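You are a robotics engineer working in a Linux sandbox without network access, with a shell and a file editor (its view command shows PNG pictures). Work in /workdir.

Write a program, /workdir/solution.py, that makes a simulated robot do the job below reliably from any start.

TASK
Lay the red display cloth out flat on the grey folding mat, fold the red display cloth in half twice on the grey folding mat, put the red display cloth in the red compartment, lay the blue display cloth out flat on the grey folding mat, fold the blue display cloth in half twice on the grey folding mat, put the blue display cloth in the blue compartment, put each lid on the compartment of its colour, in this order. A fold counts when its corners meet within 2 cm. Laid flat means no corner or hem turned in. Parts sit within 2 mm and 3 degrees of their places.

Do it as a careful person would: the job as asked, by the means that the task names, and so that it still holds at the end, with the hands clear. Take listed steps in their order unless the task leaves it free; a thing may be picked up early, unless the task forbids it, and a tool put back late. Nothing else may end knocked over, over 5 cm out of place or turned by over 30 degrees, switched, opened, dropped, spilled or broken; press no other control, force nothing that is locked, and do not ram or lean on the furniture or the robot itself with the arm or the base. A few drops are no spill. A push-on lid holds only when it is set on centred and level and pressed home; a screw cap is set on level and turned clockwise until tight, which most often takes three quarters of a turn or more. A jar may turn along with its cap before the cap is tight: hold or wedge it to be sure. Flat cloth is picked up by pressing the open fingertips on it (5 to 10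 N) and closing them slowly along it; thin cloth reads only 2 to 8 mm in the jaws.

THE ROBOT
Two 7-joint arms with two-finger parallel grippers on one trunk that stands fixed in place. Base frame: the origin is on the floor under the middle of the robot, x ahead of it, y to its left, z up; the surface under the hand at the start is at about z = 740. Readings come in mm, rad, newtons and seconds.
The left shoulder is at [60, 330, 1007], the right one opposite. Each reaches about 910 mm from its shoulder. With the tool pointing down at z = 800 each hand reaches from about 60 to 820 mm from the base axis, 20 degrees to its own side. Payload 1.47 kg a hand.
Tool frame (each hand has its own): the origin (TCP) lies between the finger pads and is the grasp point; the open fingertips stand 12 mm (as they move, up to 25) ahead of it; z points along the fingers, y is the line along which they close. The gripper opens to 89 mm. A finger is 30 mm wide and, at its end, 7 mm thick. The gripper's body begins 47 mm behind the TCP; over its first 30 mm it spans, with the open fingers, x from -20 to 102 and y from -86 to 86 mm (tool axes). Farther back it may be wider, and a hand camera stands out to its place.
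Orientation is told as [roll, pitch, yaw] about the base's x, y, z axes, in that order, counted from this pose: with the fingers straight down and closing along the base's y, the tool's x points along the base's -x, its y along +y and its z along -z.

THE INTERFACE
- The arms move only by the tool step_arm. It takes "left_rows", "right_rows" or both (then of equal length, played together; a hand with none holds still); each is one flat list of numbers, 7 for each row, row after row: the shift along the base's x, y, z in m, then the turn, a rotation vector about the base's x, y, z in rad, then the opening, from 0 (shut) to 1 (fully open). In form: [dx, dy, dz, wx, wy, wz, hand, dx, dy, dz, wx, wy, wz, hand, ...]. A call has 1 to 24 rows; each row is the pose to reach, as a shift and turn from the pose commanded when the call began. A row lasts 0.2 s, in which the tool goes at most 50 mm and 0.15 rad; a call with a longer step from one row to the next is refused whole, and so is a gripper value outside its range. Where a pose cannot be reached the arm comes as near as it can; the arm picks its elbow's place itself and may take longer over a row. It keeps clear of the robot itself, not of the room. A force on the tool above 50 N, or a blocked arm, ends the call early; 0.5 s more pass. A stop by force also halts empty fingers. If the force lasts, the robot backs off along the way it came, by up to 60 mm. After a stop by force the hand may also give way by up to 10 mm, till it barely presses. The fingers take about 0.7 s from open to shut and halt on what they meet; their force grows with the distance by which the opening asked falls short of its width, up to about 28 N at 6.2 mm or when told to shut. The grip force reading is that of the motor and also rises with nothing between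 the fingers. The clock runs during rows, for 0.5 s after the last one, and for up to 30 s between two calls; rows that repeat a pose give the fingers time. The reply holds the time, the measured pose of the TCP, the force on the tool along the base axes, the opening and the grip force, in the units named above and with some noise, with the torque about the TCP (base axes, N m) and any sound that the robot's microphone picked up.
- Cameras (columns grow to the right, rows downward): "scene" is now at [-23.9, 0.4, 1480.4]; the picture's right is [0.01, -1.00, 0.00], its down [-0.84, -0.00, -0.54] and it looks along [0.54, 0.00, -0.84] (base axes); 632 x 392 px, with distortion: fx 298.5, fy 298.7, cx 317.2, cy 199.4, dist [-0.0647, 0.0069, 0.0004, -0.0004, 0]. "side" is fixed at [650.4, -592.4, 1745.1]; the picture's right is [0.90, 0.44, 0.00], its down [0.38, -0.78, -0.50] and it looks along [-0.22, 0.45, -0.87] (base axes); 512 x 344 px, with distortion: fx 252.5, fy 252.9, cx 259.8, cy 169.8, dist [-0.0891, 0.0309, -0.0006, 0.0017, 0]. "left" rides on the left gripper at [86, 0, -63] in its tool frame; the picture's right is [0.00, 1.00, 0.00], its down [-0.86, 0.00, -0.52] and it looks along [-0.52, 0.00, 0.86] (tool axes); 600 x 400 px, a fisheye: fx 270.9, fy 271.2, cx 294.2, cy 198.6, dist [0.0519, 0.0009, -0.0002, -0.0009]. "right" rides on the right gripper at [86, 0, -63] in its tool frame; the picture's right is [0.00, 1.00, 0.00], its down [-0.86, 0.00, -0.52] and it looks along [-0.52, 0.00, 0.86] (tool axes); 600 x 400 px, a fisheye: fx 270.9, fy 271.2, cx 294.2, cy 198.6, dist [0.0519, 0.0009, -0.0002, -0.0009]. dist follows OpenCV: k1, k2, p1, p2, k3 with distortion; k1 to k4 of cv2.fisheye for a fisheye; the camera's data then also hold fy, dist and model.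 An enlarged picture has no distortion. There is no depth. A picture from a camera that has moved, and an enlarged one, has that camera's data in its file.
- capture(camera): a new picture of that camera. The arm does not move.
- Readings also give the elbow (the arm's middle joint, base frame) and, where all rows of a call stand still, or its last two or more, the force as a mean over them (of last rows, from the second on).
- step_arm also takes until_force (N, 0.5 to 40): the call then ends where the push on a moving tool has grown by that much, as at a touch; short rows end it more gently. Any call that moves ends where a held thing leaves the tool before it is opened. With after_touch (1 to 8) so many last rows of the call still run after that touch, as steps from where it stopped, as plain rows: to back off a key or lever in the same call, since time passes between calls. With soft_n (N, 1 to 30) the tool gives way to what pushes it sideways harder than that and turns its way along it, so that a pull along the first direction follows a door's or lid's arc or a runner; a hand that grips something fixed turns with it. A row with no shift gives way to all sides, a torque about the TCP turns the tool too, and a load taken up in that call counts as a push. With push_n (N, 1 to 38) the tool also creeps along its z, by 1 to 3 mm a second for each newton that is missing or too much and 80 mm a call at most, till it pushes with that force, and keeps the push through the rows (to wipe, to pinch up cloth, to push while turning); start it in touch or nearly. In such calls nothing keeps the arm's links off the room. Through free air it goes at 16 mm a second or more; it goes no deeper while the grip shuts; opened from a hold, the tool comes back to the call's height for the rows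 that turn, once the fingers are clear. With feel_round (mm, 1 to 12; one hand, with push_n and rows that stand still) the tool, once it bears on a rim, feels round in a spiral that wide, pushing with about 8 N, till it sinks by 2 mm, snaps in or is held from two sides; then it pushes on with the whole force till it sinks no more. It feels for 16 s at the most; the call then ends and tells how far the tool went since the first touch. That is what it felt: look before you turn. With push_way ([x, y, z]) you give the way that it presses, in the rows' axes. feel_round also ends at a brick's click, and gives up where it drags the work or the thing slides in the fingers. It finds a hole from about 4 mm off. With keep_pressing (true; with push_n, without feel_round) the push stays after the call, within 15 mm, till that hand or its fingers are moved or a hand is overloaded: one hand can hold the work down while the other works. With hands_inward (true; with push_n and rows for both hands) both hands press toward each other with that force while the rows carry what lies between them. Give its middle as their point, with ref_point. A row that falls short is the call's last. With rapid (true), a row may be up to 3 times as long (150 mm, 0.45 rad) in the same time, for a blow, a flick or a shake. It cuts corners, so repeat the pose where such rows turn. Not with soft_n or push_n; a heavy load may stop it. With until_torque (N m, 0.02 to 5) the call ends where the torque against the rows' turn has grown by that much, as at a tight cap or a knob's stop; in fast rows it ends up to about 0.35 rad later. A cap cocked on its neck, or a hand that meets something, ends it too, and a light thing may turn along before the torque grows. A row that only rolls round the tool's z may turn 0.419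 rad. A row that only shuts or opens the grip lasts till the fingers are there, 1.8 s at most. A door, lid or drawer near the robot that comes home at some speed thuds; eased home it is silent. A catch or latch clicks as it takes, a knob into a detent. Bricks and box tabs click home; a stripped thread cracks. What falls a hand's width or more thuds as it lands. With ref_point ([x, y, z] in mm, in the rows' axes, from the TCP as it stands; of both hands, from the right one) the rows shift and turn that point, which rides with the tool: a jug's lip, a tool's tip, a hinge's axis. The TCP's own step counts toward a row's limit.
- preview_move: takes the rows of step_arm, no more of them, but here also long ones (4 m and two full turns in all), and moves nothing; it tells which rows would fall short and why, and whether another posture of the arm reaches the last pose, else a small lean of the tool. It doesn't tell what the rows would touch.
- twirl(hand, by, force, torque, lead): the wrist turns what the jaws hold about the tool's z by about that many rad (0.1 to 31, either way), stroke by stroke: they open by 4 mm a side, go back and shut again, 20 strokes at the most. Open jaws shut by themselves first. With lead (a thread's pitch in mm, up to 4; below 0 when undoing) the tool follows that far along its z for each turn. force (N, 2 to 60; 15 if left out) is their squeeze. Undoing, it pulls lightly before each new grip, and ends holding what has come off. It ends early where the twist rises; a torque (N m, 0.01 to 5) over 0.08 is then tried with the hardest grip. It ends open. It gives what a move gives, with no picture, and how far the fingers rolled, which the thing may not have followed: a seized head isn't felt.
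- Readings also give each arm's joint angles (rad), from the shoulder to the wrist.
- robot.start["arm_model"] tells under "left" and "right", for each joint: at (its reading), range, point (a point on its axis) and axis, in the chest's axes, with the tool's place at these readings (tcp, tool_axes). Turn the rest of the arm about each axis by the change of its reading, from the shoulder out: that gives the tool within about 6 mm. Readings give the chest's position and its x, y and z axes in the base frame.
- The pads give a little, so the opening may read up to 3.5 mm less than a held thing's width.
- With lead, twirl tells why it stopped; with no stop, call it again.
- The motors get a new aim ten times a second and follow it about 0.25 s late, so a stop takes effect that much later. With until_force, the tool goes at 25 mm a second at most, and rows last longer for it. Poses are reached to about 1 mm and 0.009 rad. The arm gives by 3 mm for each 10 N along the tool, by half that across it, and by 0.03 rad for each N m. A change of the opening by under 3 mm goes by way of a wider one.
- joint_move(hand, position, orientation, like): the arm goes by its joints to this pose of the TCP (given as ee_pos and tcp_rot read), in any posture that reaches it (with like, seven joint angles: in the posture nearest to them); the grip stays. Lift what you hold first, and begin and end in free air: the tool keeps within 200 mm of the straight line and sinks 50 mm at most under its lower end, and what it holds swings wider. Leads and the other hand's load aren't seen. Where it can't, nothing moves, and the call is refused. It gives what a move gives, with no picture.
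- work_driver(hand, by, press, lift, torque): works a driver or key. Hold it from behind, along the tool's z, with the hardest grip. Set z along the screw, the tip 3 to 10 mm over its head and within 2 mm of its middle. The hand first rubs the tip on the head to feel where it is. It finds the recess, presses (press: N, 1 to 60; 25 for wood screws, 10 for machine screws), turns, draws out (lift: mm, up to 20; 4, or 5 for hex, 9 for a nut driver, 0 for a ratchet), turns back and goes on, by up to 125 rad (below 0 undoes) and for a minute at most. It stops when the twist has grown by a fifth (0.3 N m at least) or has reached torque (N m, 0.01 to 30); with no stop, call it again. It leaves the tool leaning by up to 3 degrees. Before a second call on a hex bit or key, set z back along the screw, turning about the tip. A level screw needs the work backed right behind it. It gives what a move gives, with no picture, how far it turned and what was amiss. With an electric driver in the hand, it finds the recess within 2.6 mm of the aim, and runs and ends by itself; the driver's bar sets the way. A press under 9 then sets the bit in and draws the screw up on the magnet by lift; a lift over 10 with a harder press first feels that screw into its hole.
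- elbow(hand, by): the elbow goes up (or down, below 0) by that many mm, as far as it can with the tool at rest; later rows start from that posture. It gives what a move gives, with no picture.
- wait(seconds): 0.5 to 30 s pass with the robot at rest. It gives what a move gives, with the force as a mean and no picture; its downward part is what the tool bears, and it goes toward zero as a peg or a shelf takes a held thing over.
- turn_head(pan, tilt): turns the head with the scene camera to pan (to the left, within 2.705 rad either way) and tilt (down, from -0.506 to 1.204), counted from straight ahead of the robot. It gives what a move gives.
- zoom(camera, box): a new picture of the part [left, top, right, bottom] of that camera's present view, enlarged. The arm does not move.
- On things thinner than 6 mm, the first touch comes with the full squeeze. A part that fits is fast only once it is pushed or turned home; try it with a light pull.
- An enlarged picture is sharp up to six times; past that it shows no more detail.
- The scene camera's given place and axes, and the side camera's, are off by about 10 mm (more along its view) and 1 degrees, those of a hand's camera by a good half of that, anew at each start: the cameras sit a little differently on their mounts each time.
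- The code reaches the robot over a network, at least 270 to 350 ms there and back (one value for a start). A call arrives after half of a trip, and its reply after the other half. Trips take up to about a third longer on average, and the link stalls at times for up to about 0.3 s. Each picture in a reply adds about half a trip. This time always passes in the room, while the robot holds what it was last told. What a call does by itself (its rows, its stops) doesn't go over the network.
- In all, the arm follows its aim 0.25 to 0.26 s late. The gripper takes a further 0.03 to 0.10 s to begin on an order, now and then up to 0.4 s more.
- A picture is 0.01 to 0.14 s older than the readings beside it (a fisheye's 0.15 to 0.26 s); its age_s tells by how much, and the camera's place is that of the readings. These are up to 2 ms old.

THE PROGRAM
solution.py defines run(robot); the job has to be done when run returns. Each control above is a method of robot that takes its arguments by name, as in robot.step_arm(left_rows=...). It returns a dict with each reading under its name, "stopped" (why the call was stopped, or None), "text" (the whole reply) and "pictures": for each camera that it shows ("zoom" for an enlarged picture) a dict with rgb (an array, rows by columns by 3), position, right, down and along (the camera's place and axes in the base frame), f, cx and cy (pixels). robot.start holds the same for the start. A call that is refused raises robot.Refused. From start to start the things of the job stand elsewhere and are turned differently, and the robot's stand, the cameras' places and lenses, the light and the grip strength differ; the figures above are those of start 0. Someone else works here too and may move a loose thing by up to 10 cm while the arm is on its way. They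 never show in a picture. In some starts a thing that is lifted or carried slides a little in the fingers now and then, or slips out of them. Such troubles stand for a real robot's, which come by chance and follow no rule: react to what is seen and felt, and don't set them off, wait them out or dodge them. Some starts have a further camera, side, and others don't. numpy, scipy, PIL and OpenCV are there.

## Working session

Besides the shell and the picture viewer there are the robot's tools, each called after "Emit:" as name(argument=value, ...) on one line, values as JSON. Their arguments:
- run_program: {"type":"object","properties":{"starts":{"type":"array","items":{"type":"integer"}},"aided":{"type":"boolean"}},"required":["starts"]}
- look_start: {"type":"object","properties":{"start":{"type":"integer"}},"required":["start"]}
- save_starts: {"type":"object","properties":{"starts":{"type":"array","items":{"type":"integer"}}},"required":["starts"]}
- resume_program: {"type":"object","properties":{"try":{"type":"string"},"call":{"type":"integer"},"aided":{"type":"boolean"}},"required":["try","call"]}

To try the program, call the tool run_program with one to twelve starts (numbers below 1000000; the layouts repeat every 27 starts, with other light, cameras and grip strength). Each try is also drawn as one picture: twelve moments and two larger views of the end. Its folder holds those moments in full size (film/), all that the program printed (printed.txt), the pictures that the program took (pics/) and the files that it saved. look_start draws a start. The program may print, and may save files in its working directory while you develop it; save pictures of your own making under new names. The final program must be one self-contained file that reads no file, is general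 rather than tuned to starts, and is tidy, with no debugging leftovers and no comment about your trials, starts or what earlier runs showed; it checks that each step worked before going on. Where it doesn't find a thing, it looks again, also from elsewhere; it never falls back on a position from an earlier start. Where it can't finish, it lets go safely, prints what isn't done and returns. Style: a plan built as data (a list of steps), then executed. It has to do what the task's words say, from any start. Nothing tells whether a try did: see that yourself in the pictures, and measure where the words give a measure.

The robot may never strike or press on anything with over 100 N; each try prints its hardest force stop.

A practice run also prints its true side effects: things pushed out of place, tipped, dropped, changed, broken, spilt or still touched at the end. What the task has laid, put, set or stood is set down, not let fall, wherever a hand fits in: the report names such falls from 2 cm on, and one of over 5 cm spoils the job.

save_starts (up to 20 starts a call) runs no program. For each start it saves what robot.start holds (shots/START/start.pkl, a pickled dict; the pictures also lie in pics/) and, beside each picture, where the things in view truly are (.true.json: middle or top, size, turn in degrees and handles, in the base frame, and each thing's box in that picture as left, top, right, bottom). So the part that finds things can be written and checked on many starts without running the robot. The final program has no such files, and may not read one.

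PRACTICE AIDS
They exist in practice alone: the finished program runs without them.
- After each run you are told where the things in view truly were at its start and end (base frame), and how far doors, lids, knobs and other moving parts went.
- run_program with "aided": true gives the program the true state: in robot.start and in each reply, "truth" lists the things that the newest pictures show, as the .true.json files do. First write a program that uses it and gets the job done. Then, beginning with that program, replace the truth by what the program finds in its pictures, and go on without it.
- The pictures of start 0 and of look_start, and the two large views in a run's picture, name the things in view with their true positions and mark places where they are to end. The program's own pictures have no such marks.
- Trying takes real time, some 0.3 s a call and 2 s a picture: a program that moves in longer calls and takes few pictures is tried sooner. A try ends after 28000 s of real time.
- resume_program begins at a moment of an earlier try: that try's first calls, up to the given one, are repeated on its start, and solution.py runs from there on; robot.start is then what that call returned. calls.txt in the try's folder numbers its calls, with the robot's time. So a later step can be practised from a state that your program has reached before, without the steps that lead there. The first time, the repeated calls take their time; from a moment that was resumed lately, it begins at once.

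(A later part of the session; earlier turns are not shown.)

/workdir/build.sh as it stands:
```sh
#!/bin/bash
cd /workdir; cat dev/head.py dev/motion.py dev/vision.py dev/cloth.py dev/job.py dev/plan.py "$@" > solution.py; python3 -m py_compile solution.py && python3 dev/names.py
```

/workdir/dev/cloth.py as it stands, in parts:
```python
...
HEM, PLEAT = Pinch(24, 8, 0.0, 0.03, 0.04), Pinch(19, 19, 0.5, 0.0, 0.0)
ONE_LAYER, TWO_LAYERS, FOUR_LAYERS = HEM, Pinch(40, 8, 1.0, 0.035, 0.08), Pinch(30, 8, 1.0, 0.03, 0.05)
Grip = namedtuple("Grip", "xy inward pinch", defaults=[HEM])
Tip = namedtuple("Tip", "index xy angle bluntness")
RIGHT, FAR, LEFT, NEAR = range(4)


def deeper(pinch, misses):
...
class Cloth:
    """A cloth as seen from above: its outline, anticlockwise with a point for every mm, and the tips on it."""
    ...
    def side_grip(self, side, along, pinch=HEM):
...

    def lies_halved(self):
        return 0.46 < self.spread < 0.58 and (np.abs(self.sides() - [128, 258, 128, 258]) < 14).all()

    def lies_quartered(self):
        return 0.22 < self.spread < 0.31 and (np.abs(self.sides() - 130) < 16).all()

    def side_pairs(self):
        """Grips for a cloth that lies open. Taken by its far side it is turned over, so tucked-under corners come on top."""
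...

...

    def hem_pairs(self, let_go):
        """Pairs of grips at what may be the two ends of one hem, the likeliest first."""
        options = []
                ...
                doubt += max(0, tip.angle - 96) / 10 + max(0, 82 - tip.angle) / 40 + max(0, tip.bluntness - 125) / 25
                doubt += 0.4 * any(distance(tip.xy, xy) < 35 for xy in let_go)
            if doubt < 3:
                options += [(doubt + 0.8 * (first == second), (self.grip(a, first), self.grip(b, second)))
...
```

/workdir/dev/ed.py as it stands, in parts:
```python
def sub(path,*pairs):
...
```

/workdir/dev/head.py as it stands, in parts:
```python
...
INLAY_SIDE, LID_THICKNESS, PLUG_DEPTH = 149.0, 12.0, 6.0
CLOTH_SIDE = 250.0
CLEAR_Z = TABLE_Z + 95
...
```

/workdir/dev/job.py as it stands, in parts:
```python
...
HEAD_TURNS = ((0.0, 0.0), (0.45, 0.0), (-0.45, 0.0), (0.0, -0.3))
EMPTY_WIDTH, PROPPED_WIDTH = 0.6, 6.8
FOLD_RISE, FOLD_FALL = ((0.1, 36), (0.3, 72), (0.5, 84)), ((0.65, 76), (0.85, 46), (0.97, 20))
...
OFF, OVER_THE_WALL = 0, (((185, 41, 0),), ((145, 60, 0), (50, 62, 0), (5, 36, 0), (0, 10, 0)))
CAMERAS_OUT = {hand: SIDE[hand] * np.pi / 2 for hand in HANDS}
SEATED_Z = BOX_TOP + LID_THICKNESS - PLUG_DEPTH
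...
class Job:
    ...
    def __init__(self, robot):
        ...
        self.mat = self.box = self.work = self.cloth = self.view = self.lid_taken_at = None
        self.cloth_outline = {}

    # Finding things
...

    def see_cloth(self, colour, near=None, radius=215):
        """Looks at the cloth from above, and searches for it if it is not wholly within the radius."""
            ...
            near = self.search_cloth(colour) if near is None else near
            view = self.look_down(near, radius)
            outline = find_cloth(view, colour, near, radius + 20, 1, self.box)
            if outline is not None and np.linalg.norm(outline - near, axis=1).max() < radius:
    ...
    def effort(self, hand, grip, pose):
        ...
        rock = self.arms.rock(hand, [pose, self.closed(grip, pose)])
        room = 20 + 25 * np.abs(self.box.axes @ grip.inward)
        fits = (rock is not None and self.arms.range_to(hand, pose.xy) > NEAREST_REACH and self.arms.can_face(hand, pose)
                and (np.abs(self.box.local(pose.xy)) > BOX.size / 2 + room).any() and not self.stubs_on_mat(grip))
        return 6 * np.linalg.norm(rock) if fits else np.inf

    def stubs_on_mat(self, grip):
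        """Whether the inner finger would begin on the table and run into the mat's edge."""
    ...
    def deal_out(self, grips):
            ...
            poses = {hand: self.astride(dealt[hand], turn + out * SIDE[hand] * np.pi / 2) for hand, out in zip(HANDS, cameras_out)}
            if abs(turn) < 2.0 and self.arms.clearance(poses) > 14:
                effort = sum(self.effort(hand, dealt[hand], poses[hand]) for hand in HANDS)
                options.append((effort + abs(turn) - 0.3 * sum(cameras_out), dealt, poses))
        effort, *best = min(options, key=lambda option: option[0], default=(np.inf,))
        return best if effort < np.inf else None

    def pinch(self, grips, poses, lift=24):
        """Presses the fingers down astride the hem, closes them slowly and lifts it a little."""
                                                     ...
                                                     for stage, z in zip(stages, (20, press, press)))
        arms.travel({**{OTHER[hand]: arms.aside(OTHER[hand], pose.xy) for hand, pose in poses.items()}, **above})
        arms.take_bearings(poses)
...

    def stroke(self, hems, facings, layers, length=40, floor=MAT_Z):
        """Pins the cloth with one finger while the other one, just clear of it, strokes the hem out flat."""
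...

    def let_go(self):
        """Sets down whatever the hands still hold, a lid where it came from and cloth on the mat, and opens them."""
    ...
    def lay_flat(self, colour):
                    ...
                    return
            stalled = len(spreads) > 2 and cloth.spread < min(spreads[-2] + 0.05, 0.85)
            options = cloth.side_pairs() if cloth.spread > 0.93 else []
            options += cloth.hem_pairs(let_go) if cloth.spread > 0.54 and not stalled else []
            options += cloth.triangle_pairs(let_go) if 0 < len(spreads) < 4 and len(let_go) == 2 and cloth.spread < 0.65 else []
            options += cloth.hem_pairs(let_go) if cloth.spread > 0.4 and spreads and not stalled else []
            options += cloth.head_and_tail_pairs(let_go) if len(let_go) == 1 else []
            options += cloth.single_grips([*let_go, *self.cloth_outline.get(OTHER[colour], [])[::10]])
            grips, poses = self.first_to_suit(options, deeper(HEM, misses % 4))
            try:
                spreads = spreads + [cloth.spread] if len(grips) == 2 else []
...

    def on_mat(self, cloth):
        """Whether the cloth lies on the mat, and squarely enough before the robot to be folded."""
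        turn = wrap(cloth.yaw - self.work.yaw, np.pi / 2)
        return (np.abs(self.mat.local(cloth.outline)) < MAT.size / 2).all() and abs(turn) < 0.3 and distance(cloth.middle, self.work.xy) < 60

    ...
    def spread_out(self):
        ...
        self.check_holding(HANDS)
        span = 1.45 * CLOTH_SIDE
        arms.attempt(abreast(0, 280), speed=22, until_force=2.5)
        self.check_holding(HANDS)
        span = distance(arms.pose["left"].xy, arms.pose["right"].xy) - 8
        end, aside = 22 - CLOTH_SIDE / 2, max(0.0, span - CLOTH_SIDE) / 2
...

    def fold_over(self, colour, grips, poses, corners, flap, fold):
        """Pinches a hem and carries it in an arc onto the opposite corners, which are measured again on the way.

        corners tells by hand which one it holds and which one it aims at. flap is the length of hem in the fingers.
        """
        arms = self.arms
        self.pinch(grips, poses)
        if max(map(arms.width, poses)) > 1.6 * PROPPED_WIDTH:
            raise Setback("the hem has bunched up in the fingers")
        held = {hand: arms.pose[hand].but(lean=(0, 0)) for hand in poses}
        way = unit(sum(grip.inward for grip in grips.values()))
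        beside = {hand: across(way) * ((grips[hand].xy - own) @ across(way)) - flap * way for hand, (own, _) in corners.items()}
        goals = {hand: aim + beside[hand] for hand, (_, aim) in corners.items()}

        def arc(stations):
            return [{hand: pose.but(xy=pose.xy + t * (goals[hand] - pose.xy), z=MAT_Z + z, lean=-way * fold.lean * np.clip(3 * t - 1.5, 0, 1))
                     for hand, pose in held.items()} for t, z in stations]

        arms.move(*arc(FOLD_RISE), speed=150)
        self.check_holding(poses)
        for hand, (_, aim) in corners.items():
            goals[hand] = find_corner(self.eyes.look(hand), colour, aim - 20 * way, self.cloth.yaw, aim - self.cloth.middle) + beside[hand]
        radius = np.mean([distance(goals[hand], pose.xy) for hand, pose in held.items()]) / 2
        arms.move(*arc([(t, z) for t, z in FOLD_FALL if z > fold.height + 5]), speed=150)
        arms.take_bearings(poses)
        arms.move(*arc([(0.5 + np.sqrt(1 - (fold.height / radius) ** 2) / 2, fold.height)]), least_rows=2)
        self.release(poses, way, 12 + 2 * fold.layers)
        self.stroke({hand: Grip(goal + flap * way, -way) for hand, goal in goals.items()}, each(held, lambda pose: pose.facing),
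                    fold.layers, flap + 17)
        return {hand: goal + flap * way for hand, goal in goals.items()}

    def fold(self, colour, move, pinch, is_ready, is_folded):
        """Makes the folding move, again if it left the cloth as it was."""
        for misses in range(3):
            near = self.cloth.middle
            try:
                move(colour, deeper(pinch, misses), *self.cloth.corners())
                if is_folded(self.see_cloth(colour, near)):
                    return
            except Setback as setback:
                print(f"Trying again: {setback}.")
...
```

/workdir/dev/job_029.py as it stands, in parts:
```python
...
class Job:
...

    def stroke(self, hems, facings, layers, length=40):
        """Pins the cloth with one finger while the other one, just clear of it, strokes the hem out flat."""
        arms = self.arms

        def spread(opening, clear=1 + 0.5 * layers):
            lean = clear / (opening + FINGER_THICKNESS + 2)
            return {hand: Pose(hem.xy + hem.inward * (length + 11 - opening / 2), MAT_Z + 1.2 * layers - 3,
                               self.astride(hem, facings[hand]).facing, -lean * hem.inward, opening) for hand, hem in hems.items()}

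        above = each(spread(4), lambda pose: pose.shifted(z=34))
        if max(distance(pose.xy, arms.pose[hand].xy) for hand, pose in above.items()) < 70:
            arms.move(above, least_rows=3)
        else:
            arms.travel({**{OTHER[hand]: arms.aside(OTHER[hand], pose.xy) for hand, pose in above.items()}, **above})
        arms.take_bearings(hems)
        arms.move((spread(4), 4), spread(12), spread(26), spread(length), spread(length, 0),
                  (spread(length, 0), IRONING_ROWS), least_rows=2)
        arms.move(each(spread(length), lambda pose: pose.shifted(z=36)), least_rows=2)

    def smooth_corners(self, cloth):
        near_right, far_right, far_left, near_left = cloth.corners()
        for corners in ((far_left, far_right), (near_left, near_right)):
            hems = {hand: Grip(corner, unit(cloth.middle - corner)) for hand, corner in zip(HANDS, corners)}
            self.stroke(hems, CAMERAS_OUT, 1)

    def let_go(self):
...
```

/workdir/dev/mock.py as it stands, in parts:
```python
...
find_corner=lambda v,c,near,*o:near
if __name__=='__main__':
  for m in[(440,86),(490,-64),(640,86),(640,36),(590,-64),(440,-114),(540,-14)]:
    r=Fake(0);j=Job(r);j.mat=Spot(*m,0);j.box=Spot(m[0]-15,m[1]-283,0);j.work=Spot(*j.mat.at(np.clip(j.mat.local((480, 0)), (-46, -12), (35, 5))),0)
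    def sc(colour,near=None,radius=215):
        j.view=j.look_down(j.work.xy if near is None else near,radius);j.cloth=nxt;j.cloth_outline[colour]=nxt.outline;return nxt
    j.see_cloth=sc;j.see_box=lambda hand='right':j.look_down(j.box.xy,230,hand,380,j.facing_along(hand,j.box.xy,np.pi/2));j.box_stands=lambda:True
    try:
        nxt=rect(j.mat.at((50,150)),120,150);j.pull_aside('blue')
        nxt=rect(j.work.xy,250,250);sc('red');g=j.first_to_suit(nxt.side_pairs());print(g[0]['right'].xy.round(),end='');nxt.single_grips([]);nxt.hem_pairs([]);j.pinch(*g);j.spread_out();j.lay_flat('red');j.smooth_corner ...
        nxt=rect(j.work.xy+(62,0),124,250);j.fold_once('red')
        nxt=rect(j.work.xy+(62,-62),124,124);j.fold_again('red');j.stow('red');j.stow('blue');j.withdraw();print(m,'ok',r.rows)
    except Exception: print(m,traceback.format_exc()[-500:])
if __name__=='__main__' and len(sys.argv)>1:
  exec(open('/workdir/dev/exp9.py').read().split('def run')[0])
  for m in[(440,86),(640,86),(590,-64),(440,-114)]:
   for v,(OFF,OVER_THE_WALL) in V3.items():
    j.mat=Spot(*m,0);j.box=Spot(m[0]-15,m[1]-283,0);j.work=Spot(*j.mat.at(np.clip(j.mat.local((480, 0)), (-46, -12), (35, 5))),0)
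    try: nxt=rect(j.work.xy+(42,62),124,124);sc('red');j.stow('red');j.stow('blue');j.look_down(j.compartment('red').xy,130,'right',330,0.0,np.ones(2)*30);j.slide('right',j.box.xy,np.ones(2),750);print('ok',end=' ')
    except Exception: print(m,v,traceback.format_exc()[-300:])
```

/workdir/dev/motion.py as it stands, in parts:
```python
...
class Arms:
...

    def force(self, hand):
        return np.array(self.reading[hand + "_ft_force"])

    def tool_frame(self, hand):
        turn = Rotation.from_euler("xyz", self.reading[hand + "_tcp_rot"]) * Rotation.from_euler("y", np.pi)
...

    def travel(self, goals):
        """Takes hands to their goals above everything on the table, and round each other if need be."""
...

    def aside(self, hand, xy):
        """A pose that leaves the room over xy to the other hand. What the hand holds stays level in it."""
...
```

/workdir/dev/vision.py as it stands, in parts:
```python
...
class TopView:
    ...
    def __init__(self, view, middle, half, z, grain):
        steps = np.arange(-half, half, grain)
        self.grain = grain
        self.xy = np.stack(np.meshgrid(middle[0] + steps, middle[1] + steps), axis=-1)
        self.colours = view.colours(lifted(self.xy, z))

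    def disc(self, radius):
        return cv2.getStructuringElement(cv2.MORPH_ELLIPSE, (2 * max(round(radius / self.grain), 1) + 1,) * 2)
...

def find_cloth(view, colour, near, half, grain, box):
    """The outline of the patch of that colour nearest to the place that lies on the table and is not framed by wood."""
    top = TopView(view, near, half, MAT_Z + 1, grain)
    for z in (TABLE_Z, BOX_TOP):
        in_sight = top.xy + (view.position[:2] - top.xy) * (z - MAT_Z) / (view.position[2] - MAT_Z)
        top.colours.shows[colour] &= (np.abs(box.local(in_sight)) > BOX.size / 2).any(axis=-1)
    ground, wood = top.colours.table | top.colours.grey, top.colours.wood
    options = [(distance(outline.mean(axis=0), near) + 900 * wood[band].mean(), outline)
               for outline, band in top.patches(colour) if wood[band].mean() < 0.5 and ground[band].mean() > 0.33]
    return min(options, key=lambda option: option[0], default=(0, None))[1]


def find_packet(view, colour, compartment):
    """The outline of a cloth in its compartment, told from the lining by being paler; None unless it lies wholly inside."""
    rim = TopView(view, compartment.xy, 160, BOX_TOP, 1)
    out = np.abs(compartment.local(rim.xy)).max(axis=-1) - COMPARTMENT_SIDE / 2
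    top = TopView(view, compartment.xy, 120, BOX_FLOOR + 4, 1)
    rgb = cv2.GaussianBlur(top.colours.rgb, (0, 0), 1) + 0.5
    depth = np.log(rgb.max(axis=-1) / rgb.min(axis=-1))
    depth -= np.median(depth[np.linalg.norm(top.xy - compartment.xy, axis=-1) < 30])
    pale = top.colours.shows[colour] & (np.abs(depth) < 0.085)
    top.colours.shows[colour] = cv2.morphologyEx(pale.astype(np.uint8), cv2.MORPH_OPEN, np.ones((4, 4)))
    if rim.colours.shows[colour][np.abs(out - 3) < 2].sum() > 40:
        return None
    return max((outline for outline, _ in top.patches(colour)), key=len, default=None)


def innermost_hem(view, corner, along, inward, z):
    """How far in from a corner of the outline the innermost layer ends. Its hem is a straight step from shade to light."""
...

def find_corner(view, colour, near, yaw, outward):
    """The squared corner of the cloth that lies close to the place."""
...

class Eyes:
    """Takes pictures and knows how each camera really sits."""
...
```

```bash
cd /workdir; grep -l "box has moved" runs/0[2-4]*/log.txt; cd dev; python3 - <<'E'
from ed import sub
sub('vision',
('def find_cloth(','def innermost_hem'),'''def find_cloth(view, colour, near, half, grain, box):
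    """The outline of the patch of that colour nearest to the place that lies on the table and is not framed by wood."""
    top = TopView(view, near, half, MAT_Z + 1, grain).without(box, colour)
    ground, wood = top.colours.table | top.colours.grey, top.colours.wood
    options = [(distance(outline.mean(axis=0), near) + 900 * wood[band].mean(), outline)
               for outline, band in top.patches(colour) if wood[band].mean() < 0.5 and ground[band].mean() > 0.33]
    return min(options, key=lambda option: option[0], default=(0, None))[1]


def find_packet(view, colour, compartment):
    """The outline of a cloth in its compartment, told from the lining by being paler; None unless it lies wholly inside."""
    rim = TopView(view, compartment.xy, 130, BOX_TOP, 1)
    on_rim = np.abs(np.abs(compartment.local(rim.xy)).max(axis=-1) - COMPARTMENT_SIDE / 2 - 3) < 2
    top = TopView(view, compartment.xy, 120, BOX_FLOOR + 4, 1)
    out = np.abs(compartment.local(top.xy)).max(axis=-1)
    rgb = np.log(cv2.GaussianBlur(top.colours.rgb, (0, 0), 1) + 0.5)
    depth = rgb.max(axis=-1) - 1.1 * rgb.min(axis=-1)
    depth -= np.median(depth[out < 30])
    lining = np.percentile(depth[out < COMPARTMENT_SIDE / 2 - 4], 85)
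    if lining < 0.13 or rim.colours.shows[colour][on_rim].mean() > 0.02:
        return None
    pale = top.colours.shows[colour] & (depth > -0.13) & (depth < lining / 3)
    top.colours.shows[colour] = cv2.morphologyEx(pale.astype(np.uint8), cv2.MORPH_OPEN, np.ones((5, 5)))
    return max((outline for outline, _ in top.patches(colour)), key=len, default=None)


''',
'''        self.grain = grain
        self.xy =''','''        self.camera, self.z, self.grain = view.position, z, grain
        self.xy =''',
'''    def disc(self''','''    def without(self, box, colour):
        """Blanks the colour out wherever the box is in the line of sight."""
        for z in (TABLE_Z, BOX_TOP):
            in_sight = self.xy + (self.camera[:2] - self.xy) * (z - self.z) / (self.camera[2] - self.z)
            self.colours.shows[colour] &= (np.abs(box.local(in_sight)) > BOX.size / 2).any(axis=-1)
        return self

    def disc(self''',
('def find_corner(','class Eyes'),'''def find_corner(view, colour, near, yaw, outward, box):
    """The squared corner of the cloth that lies close to the place."""
    outlines = [outline for outline, _ in TopView(view, near, 45, MAT_Z + 1, 1).without(box, colour).patches(colour, 200)]
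    corner = squared_corner(np.vstack(outlines), yaw, outward) if outlines else None
    if corner is None or distance(corner, near) > 40:
        raise Setback(f"a corner of the {colour} cloth is not where it was")
    return corner


''')
sub('motion',('    def travel(self','    def aside('),'''    def route(self, goals):
        """Rows that take hands to their goals above everything on the table, and round each other if need be, or None."""
        risen = {hand: self.pose[hand].but(z=max(self.pose[hand].z, CLEAR_Z)) for hand in goals}
        above = each(goals, lambda pose: pose.but(z=max(pose.z, CLEAR_Z)))
        for apart in (0, 50, 100, 160):
            detour = [{hand: pose.shifted((0, SIDE[hand] * apart)) for hand, pose in poses.items()} for poses in (risen, above)]
            making_way = {hand: pose if self.pose[hand].z >= CLEAR_Z else self.pose[hand] for hand, pose in detour[0].items()}
            rows = self.rows([making_way, {hand: pose.but(z=risen[hand].z) for hand, pose in making_way.items()}, *detour, above, goals],
                             least_rows=0)
            if self.keeps_apart(rows):
                return rows
        return None

    def travel(self, goals):
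        for hand in goals:
            if self.pose[hand].opening > 0 and self.pose[hand].z > CLEAR_Z + 80 > goals[hand].z:
                self.unwind(hand)
        rows = self.route(goals)
        trouble = "the hands would meet" if rows is None else self.play(rows)
        if trouble:
            raise Setback(f"a move ended early: {trouble}")

''',('    def force(self','    def tool_frame'),'')
sub('cloth','ONE_LAYER, TWO_LAYERS, FOUR_LAYERS = HEM, Pinch','TWO_LAYERS, FOUR_LAYERS = Pinch',
'RIGHT, FAR, LEFT, NEAR = range(4)','RIGHT, FAR, LEFT, NEAR = range(4)\nFAR_RIGHT, FAR_LEFT = 1, 2',
('    def lies_halved','    def side_pairs'),'''    def lies_halved(self):
        return 0.46 < self.spread < 0.56 and (np.abs(self.sides() - [127, 258, 127, 258]) < [8, 12, 8, 12]).all()

    def lies_quartered(self):
        return 0.22 < self.spread < 0.31 and (np.abs(self.sides() - 128) < 14).all()

''',
'''    def hem_pairs(self, let_go):
        """Pairs of grips at what may be the two ends of one hem, the likeliest first."""''','''    def hem_pairs(self, let_go, fresh):
        """Pairs of grips at what may be the two ends of one hem, the likeliest first; if fresh, not the pair just let go."""''',
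'''                doubt += 0.4 * any(distance(tip.xy, xy) < 35 for xy in let_go)
            if doubt < 3:''','''            used = sum(any(distance(tip.xy, xy) < 45 for xy in let_go) for tip in (a, b))
            doubt += 0.4 * used
            if doubt < 3 and not (fresh and used == 2):''')
sub('job',
('EMPTY_WIDTH, PROPPED','CAMERAS_OUT ='),'''EMPTY_WIDTH, PROPPED_WIDTH, BUNCHED_WIDTH = 0.6, 6.8, 8.8
FLATTEN_ROUNDS = 12
# A fold goes through stations, each a share of the way and a height. It ends with the hand leaning ahead by lean and the
# fingertips at height over the mat. lead, ahead and to the left, makes up for what the hem falls short when it is let go.
FOLD_RISE, FOLD_FALL = ((0.1, 36), (0.3, 72), (0.5, 84)), ((0.65, 76), (0.85, 46), (0.97, 20))
Fold = namedtuple("Fold", "layers lean height lead")
FIRST_FOLD, SECOND_FOLD = Fold(2, 0.0, 10.4, (2, 3)), Fold(4, 0.85, 36, (5, -6))
FROM_OPEN_CORNER, OFF_THE_MIDDLE = 69, 22
# The folded cloth's way into the box: how far short of its place the hand is, and how high over the box's floor.
TO_THE_WALL, OVER_THE_WALL, DOWN_INSIDE = ((185, 41),), ((145, 60), (50, 62)), ((5, 36), (0, 10))
''',
'''        self.cloth_outline = {}
''','''        self.cloth_outline, self.times_laid = {}, Counter()
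''',
'''            if abs(turn) < 2.0 and self.arms.clearance(poses) > 14:
                effort = sum(self.effort(hand, dealt[hand], poses[hand]) for hand in HANDS)
                options.append((effort + abs(turn) - 0.3 * sum(cameras_out), dealt, poses))
''','''            if abs(turn) < 2.0 and self.arms.clearance(poses) > 14:
                effort = sum(self.effort(hand, dealt[hand], poses[hand]) for hand in HANDS)
                with suppress(Setback):
                    if effort < np.inf and self.arms.route(self.pinch_stages(dealt, poses)[0]):
                        options.append((effort + abs(turn) - 0.3 * sum(cameras_out), dealt, poses))
''',
('    def pinch(self','        arms.travel({**{OTHER[hand]: arms.aside(OTHER[hand], pose.xy) for hand, pose in poses'),'''    def pinch_stages(self, grips, poses):
        """The poses of a pinch, each by hand: above the cloth, pressed on it, and with the fingers met."""
        arms = self.arms
        above, pressed, met = {}, {}, {}
        for hand, pose in poses.items():
            stages = [pose, pose, self.closed(grips[hand], pose)]
            rock = arms.rock(hand, stages)
            if rock is None:
                raise Unfolded("the cloth lies out of reach")
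            press = -2 - arms.range_to(hand, pose.xy) / 130
            above[hand], pressed[hand], met[hand] = (stage.but(lean=stage.lean + rock).shifted(30 * rock, z)
                                                     for stage, z in zip(stages, (20, press, press)))
        return above, pressed, met

    def pinch(self, grips, poses, lift=24):
        """Presses the fingers down astride the hem, closes them slowly and lifts it a little."""
        arms = self.arms
        above, pressed, met = self.pinch_stages(grips, poses)
''',
('    def stroke(self','    def let_go'),'''    def stroke(self, hems, facings, layers, length=40):
        """Pins the cloth with one finger while the other one, just clear of it, strokes the hem out flat."""
        arms = self.arms

        def spread(opening, clear=1.4 + 0.7 * layers):
            lean = clear / (opening + FINGER_THICKNESS + 2)
            return {hand: Pose(hem.xy + hem.inward * (length + 11 - opening / 2), MAT_Z + 0.8 * layers - 2.8,
                               self.astride(hem, facings[hand]).facing, -lean * hem.inward, opening) for hand, hem in hems.items()}

        above = each(spread(4), lambda pose: pose.shifted(z=34))
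        if max(distance(pose.xy, arms.pose[hand].xy) for hand, pose in above.items()) < 90:
            arms.move(above, least_rows=3)
        else:
            arms.travel({**{OTHER[hand]: arms.aside(OTHER[hand], pose.xy) for hand, pose in above.items()}, **above})
        arms.take_bearings(hems)
        lifting = (each(spread(length + wider), lambda pose: pose.shifted(z=z)) for wider, z in ((3, 8), (12, 18), (12, 36)))
        arms.move((spread(4), 4), spread(12), spread(26), spread(length), spread(length, 0), (spread(length, 0), 4), *lifting, least_rows=2)

    def smooth_corners(self, cloth):
        near_right, far_right, far_left, near_left = cloth.corners()
        for corners in ((far_left, near_right), (near_left, far_right)):
            hems = {hand: Grip(corner, unit(cloth.middle - corner)) for hand, corner in zip(HANDS, corners)}
            self.stroke(hems, CAMERAS_OUT, 1)

''',
'''                    return
            stalled = len(spreads) > 2 and cloth.spread < min(spreads[-2] + 0.05, 0.85)
            options = cloth.side_pairs() if cloth.spread > 0.93 else []
            options += cloth.hem_pairs(let_go) if cloth.spread > 0.54 and not stalled else []
            options += cloth.triangle_pairs(let_go) if 0 < len(spreads) < 4 and len(let_go) == 2 and cloth.spread < 0.65 else []
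            options += cloth.hem_pairs(let_go) if cloth.spread > 0.4 and spreads and not stalled else []
            options += cloth.head_and_tail_pairs(let_go) if len(let_go) == 1 else []
            options += cloth.single_grips([*let_go, *self.cloth_outline.get(OTHER[colour], [])[::10]])
''','''                    self.times_laid[colour] += 1
                    return
            options = cloth.pairs(let_go, spreads) + cloth.single_grips([*let_go, *self.cloth_outline.get(OTHER[colour], [])[::10]])
''',
'''        span = 1.45 * CLOTH_SIDE
''','''        narrowest, span = span, 1.45 * CLOTH_SIDE
''',
'''span = distance(arms.pose["left"].xy, arms.pose["right"].xy) - 8''','''span = max(narrowest, distance(arms.pose["left"].xy, arms.pose["right"].xy) - 8)''',
('    def fold_over(','    # Lids'),'''    def fold_over(self, colour, grips, poses, corners, flap, fold):
        """Pinches a hem and carries it in an arc onto the opposite corners, which are measured again on the way.

        corners tells by hand which one it holds and which one it aims at. flap is the length of hem in the fingers.
        Returns, by hand, where the hem then lies.
        """
        arms = self.arms
        self.pinch(grips, poses)
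        held = {hand: arms.pose[hand].but(lean=(0, 0)) for hand in poses}
        facings, way = each(held, lambda pose: pose.facing), unit(sum(grip.inward for grip in grips.values()))
        if max(map(arms.width, poses)) > BUNCHED_WIDTH:
            arms.move(each(held, lambda pose: pose.shifted(-6 * way).but(z=MAT_Z + 10)), least_rows=2)
            self.release(poses, -way, 22)
            self.stroke(grips, facings, fold.layers // 2, flap + 17)
            raise Setback("the hem has bunched up in the fingers")
        beside = {hand: across(way) * ((grips[hand].xy - own) @ across(way) + fold.lead[1]) + way * (fold.lead[0] - flap)
                  for hand, (own, _) in corners.items()}
        goals = {hand: aim + beside[hand] for hand, (_, aim) in corners.items()}

        def arc(stations):
            return [{hand: pose.but(xy=pose.xy + t * (goals[hand] - pose.xy), z=MAT_Z + z, lean=-way * fold.lean * np.clip(3 * t - 1.5, 0, 1))
                     for hand, pose in held.items()} for t, z in stations]

        arms.move(*arc(FOLD_RISE), speed=150)
        self.check_holding(poses)
        for hand, (_, aim) in corners.items():
            corner = find_corner(self.eyes.look(hand), colour, aim - 15 * way, self.cloth.yaw, aim - self.cloth.middle, self.box)
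            goals[hand] = corner + beside[hand]
        radius = np.mean([distance(goals[hand], pose.xy) for hand, pose in held.items()]) / 2
        arms.move(*arc([(t, z) for t, z in FOLD_FALL if z > fold.height + 5]), speed=150)
        arms.take_bearings(poses)
        arms.move(*arc([(0.5 + np.sqrt(1 - (fold.height / radius) ** 2) / 2, fold.height)]), least_rows=2)
        self.release(poses, way, 12 + 2 * fold.layers)
        hems = {hand: goal + flap * way for hand, goal in goals.items()}
        self.stroke({hand: Grip(hem, -way) for hand, hem in hems.items()}, facings, fold.layers, flap + 17)
        return hems

    def fold(self, colour, move, pinch, is_ready):
        """Makes the folding move, again if it fails and leaves the cloth as it was. Returns what the move returns."""
        for misses in range(4):
            try:
                return move(colour, deeper(pinch, misses % 3), *self.cloth.corners())
            except Setback as setback:
                print(f"Trying again: {setback}.")
                self.let_go()
            if not is_ready(self.see_cloth(colour, self.cloth.middle)) or not self.on_mat(self.cloth, 110):
                break
        raise Unfolded(f"the {colour} cloth no longer lies ready for it")

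    def check_corners(self, colour, cloth, view, corners, z):
        """Makes sure that the layers meet at the corners, with a margin that shrinks as the cloth is done over."""
        gap = max(cloth.gap(view, corner, z) for corner in corners)
        if gap > min(15 + 1.5 * self.times_laid[colour], CORNERS_MEET):
            raise Unfolded(f"the corners of the {colour} cloth are {gap:.0f} mm apart")

    def fold_once(self, colour):
        self.fold(colour, self.halve, HEM, Cloth.lies_open)
        if not self.see_cloth(colour, self.cloth.middle).lies_halved():
            raise Unfolded(f"the {colour} cloth does not lie in half")
        self.check_corners(colour, self.cloth, self.view, (FAR_RIGHT, FAR_LEFT), MAT_Z + 1)

    def fold_again(self, colour):
        open_corner = self.fold(colour, self.quarter, TWO_LAYERS, Cloth.lies_halved)
        self.see_packet(colour, open_corner - self.mat.axes.sum(axis=0) * CLOTH_SIDE / 4)
        self.press_spine()

    def see_packet(self, colour, near):
        """Looks at the twice folded cloth from above its open corner and makes sure that it is well folded."""
        if not self.see_cloth(colour, near, 130, height=330, offset=(50, 70)).lies_quartered():
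            raise Unfolded(f"the {colour} cloth does not lie in four")
        self.check_corners(colour, self.cloth, self.view, (FAR_LEFT,), MAT_Z + 1)

    def halve(self, colour, pinch, near_right, far_right, far_left, near_left):
        grips = {hand: self.cloth.side_grip(NEAR, SIDE[hand] * 15, pinch) for hand in HANDS}
        poses = {hand: self.astride(grip, CAMERAS_OUT[hand]) for hand, grip in grips.items()}
        self.fold_over(colour, grips, poses, {"left": (near_left, far_left), "right": (near_right, far_right)}, pinch.depth - 3, FIRST_FOLD)

    def quarter(self, colour, pinch, near_right, far_right, far_left, near_left):
        """Folds the right half onto the left one and strokes the open corner down. Returns where that corner is."""
        grip = self.cloth.side_grip(RIGHT, -FROM_OPEN_CORNER, pinch)
        pose = self.astride(grip, 0)
        hand = "left" if self.effort("left", grip, pose) == 0 else "right"
        if hand == "right":
            self.arms.travel({"left": self.arms.aside("left", far_left)})
        hem = self.fold_over(colour, {hand: grip}, {hand: pose}, {hand: (far_right, far_left)}, pinch.depth, SECOND_FOLD)[hand]
        corner = Grip(hem - FROM_OPEN_CORNER * across(grip.inward), unit(across(grip.inward) - grip.inward))
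        self.stroke({hand: corner}, {hand: self.facing_along(hand, corner.xy, heading(corner.inward) + np.pi / 2)}, 4, 56)
        return corner.xy

    def press_spine(self):
        """Runs the two fingers apart along the second crease, so that the folded cloth keeps its shape when carried."""
        arms = self.arms
        edge = self.cloth.side_grip(RIGHT, -56)
        xy = edge.xy + 9 * edge.inward
        hand = min(HANDS, key=lambda hand: arms.range_to(hand, self.cloth.middle))
        low = Pose(xy, MAT_Z + 4.8, self.facing_along(hand, xy, heading(edge.inward)), opening=4)
        arms.travel({hand: low.shifted(z=32), OTHER[hand]: arms.aside(OTHER[hand], xy)})
        arms.take_bearings([hand])
        arms.move(*(({hand: low.but(opening=opening).shifted(z=z)}, rows)
                    for opening, z, rows in ((4, 20, 1), (30, 0.5, 5), (84, 0, 8), (86, -2, 3), (86, 32, 3))))

    # Putting away

    def compartment(self, colour):
        return Spot(*self.box.at(COMPARTMENT_AT[colour]), self.box.yaw)

    def carry_packet(self, colour):
        """Takes the folded cloth by its spine and trails it over the box's wall into its compartment."""
        arms, hand, size = self.arms, "right", self.cloth.sides()
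        grip = self.cloth.side_grip(RIGHT, size[RIGHT] / 2 + OFF_THE_MIDDLE, FOUR_LAYERS)
        self.pinch({hand: grip}, {hand: self.astride(grip, 0)})

        def way(stations):
            goal, last = self.compartment(colour), grip.pinch.depth - size[FAR] / 2 - 9
            return [{hand: Pose(goal.at((OFF_THE_MIDDLE * (1 - min(short, 100) / 90) - 5, last + short)), BOX_FLOOR + z, goal.yaw)}
                    for short, z in stations]

        arms.move(*way(TO_THE_WALL), speed=100)
        if not self.box_stands():
            box, seen = find_box(self.eyes.look("scene", ring(self.box.xy, 330)), self.box.xy)
            if seen < 0.4:
                raise Setback("the box has moved")
            self.box = box
            arms.move(*way(TO_THE_WALL), speed=100)
        self.check_holding([hand])
        arms.move(*way(OVER_THE_WALL), speed=100)
        arms.attempt(*way(DOWN_INSIDE), speed=100, until_force=6)
        self.release([hand], -0.4 * self.box.axes[1], 26)

    def check_packet(self, colour):
        self.see_box()
        place = self.compartment(colour)
        view = self.look_down(place.xy, 135, "right", 330, 0.0, 45 * place.axes.sum(axis=0))
        outline = find_packet(view, colour, place)
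        if outline is None or not Cloth(outline).lies_quartered():
            raise Unfolded(f"the {colour} cloth does not lie folded in its compartment")
        self.check_corners(colour, Cloth(outline), view, (FAR_LEFT,), BOX_FLOOR + 4)

    def take_out(self, colour):
        """Pinches up a cloth that lies badly in its compartment and trails it back onto the mat."""
        place = self.compartment(colour)
        for local in ((0, 0), (20, 35), (-25, 35)):
            grip = Grip(place.at(local), place.axes[0], PLEAT)
            pose = self.astride(grip, self.facing_along("right", grip.xy, place.yaw + np.pi / 2)).but(z=BOX_FLOOR + 2)
            with suppress(Setback):
                self.pinch({"right": grip}, {"right": pose})
                self.arms.move({"right": self.arms.pose["right"].shifted(z=120)}, speed=120)
                self.drag_out(colour, "right")
                return

    def stow(self, colour):
        self.see_box()
        self.see_packet(colour, self.cloth.middle)
        self.carry_packet(colour)
        try:
            self.check_packet(colour)
        except Unfolded:
            self.take_out(colour)
            raise
        self.cloth_outline.pop(colour)

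''',
'''    def see_cloth(self, colour, near=None, radius=215):''','''    def see_cloth(self, colour, near=None, radius=215, **vantage):''',
'''            view = self.look_down(near, radius)
''','''            view = self.look_down(near, radius, **vantage)
''',
'''    def on_mat(self, cloth):''','''    def on_mat(self, cloth, leeway=60):''','''distance(cloth.middle, self.work.xy) < 60''','''distance(cloth.middle, self.work.xy) < leeway''')
sub('cloth','''    def side_pairs(self):''','''    def pairs(self, let_go, spreads):
        """Pairs of grips, the best first, given where the cloth was let go and its spreads before the last two-handed moves."""
        no_gain = bool(spreads) and self.spread < spreads[-1] + 0.03 and len(let_go) == 2
        stalled = len(spreads) > 2 and self.spread < min(spreads[-3] + 0.05, 0.9)
        hems = [] if stalled else self.hem_pairs(let_go, no_gain)
        options = self.side_pairs() if self.spread > 0.93 else []
        options += hems if self.spread > 0.54 else []
        options += self.side_pairs()[:1] if self.spread > 0.78 and not stalled else []
        options += self.triangle_pairs(let_go) if 0 < len(spreads) < 4 and len(let_go) == 2 and self.spread < 0.65 else []
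        options += hems if self.spread > 0.4 and spreads else []
        return options + (self.head_and_tail_pairs(let_go) if len(let_go) == 1 else [])

    def side_pairs(self):''')
sub('head','CLOTH_SIDE = 250.0','CLOTH_SIDE, CORNERS_MEET = 250.0, 20.0')
E
cd ..; ./build.sh; python3 dev/gap.py 'runs/040*' | tail -2
```

```text
runs/035_start17/log.txt
unused ['LEFT', '__init__']
26bB 3:29/30 132,140,135,131   26rB 3:19/19 129,129,131,127   t0rB 7:17/22 132,132,139,118   t7bB 9:14/15 132,130,131,117   19rB 13:28/29 136,134,147,114   t0bB 13:17/23 131,130,123,118   20bB 13:21/21 129,136,129,121   t4bB 14:16/17 129,129,136,115   t5bB 15:22/22 132,131,143,110   19bB 15:18/19 129,132,133,120   11rB 16:17/19 128,130,132,123   t7rB 24:28/34 129,133,131,119   21rB 24:36/37 129,142,128,142   20rB 26:44/44 128,125,138,126   t5rB 27:26/27 131,135,133,119   15rB 28:30/30 130,131,148,111   10rB 30:33/37 128,138,115,135 
```

```bash
cd /workdir/dev; python3 - <<'E'
from ed import sub
sub('vision','depth < lining / 3)','depth < 0.38 * lining)')
sub('cloth','''        return 0.22 < self.spread < 0.31 and (np.abs(self.sides() - 128) < 14).all()''','''        return 0.22 < self.spread < 0.31 and (np.abs(self.sides() - 124) < 18).all()''',
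'RIGHT, FAR, LEFT, NEAR = range(4)\n','RIGHT, FAR, NEAR = 0, 1, 3\n')
sub('job','''        room = 20 + 25 * np.abs(self.box.axes @ grip.inward)
''','',
'''                and (np.abs(self.box.local(pose.xy)) > BOX.size / 2 + room).any() and not self.stubs_on_mat(grip))''','''                and not self.stubs_on_box(grip, pose) and not self.stubs_on_mat(grip))''',
'''    def stubs_on_mat(''','''    def stubs_on_box(self, grip, pose):
        room = 20 + 25 * np.abs(self.box.axes @ grip.inward)
        return grip.pinch != PLEAT and (np.abs(self.box.local(pose.xy)) < BOX.size / 2 + room).all()

    def stubs_on_mat(''',
'''            if rock is None:
                raise Unfolded''','''            if rock is None or self.stubs_on_box(grips[hand], pose):
                raise Unfolded''')
s=open('mock.py').read().split("if __name__")[0]+'''if __name__=='__main__':
  import time
  Cloth.gap=lambda *a:5
  for m in[(440,86),(490,-64),(640,86),(640,36),(590,-64),(440,-114),(540,-14)]:
    r=Fake(0);j=Job(r);j.mat=Spot(*m,0);j.box=Spot(m[0]-15,m[1]-283,0);j.work=Spot(*j.mat.at(np.clip(j.mat.local((480, 0)), (-46, -12), (35, 5))),0)
    def sc(colour,near=None,radius=215,**k):
        j.view=j.look_down(j.work.xy if near is None else near,radius,**k);j.cloth=nxt;j.cloth_outline[colour]=nxt.outline;return nxt
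    j.see_cloth=sc;j.see_box=lambda hand='right':j.look_down(j.box.xy,230,hand,380,j.facing_along(hand,j.box.xy,np.pi/2));j.box_stands=lambda:False
    find_box=lambda *a:(j.box,1);find_packet=lambda v,c,p:rect(p.xy,128,128).outline
    try:
        nxt=rect(j.mat.at((50,150)),120,150);j.pull_aside('blue')
        nxt=rect(j.work.xy,250,250);sc('red');t=time.time();g=j.first_to_suit(nxt.pairs([],[.5]));print('%.1fs'%(time.time()-t),g[0]['right'].xy.round(),end='');nxt.single_grips([]);j.pinch(*g);j.spread_out();j.lay_flat('red');j.smooth_corners(nxt)
        nxt=rect(j.work.xy+(42,0),124,250);j.fold_once('red')
        r.w=10
        with suppress(Setback): j.quarter('red',TWO_LAYERS,*nxt.corners())
        r.w=3;nxt=rect(j.work.xy+(42,62),124,124);j.fold_again('red');j.stow('red');j.stow('blue');j.take_out('red');j.take_out('blue');j.withdraw();print(m,'ok',r.rows)
    except Exception: print(m,traceback.format_exc()[-700:])
'''
open('mock.py','w').write(s)
E
cat > exp12.py <<'E'
def _gap(self,g,view,corner,z):
    r=_spy[0];t=r.truth.get(_looks[-1]['colour']+' display cloth',{})
    print('   GAP',(r.n,_looks[-1]['colour'],_sys._getframe(5).f_code.co_name if self.spread<.4 else 'half%d'%corner,z,round(float(g),1),self.sides().round().tolist(),t.get('own_corners')))
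_after(Cloth,'gap',_gap)
def run(robot):
    r=Spy(robot,2100)
    try: _run(r)
    except BaseException: print(_tb.format_exc()[-900:])
E
cd ..; python3 dev/mock.py; ./build.sh dev/spy.py dev/exp12.py
```

```text
0.0s [600. -36.](440, 86) ok 1005
0.0s [ 605. -169.](490, -64) ok 1085
0.0s [469. -36.](640, 86) ok 1008
0.0s [719. -86.](640, 36) ok 1023
0.0s [ 669. -169.](590, -64) ok 1079
0.0s [ 600. -219.](440, -114) ok 1077
0.0s [ 619. -119.](540, -14) ok 1069
```

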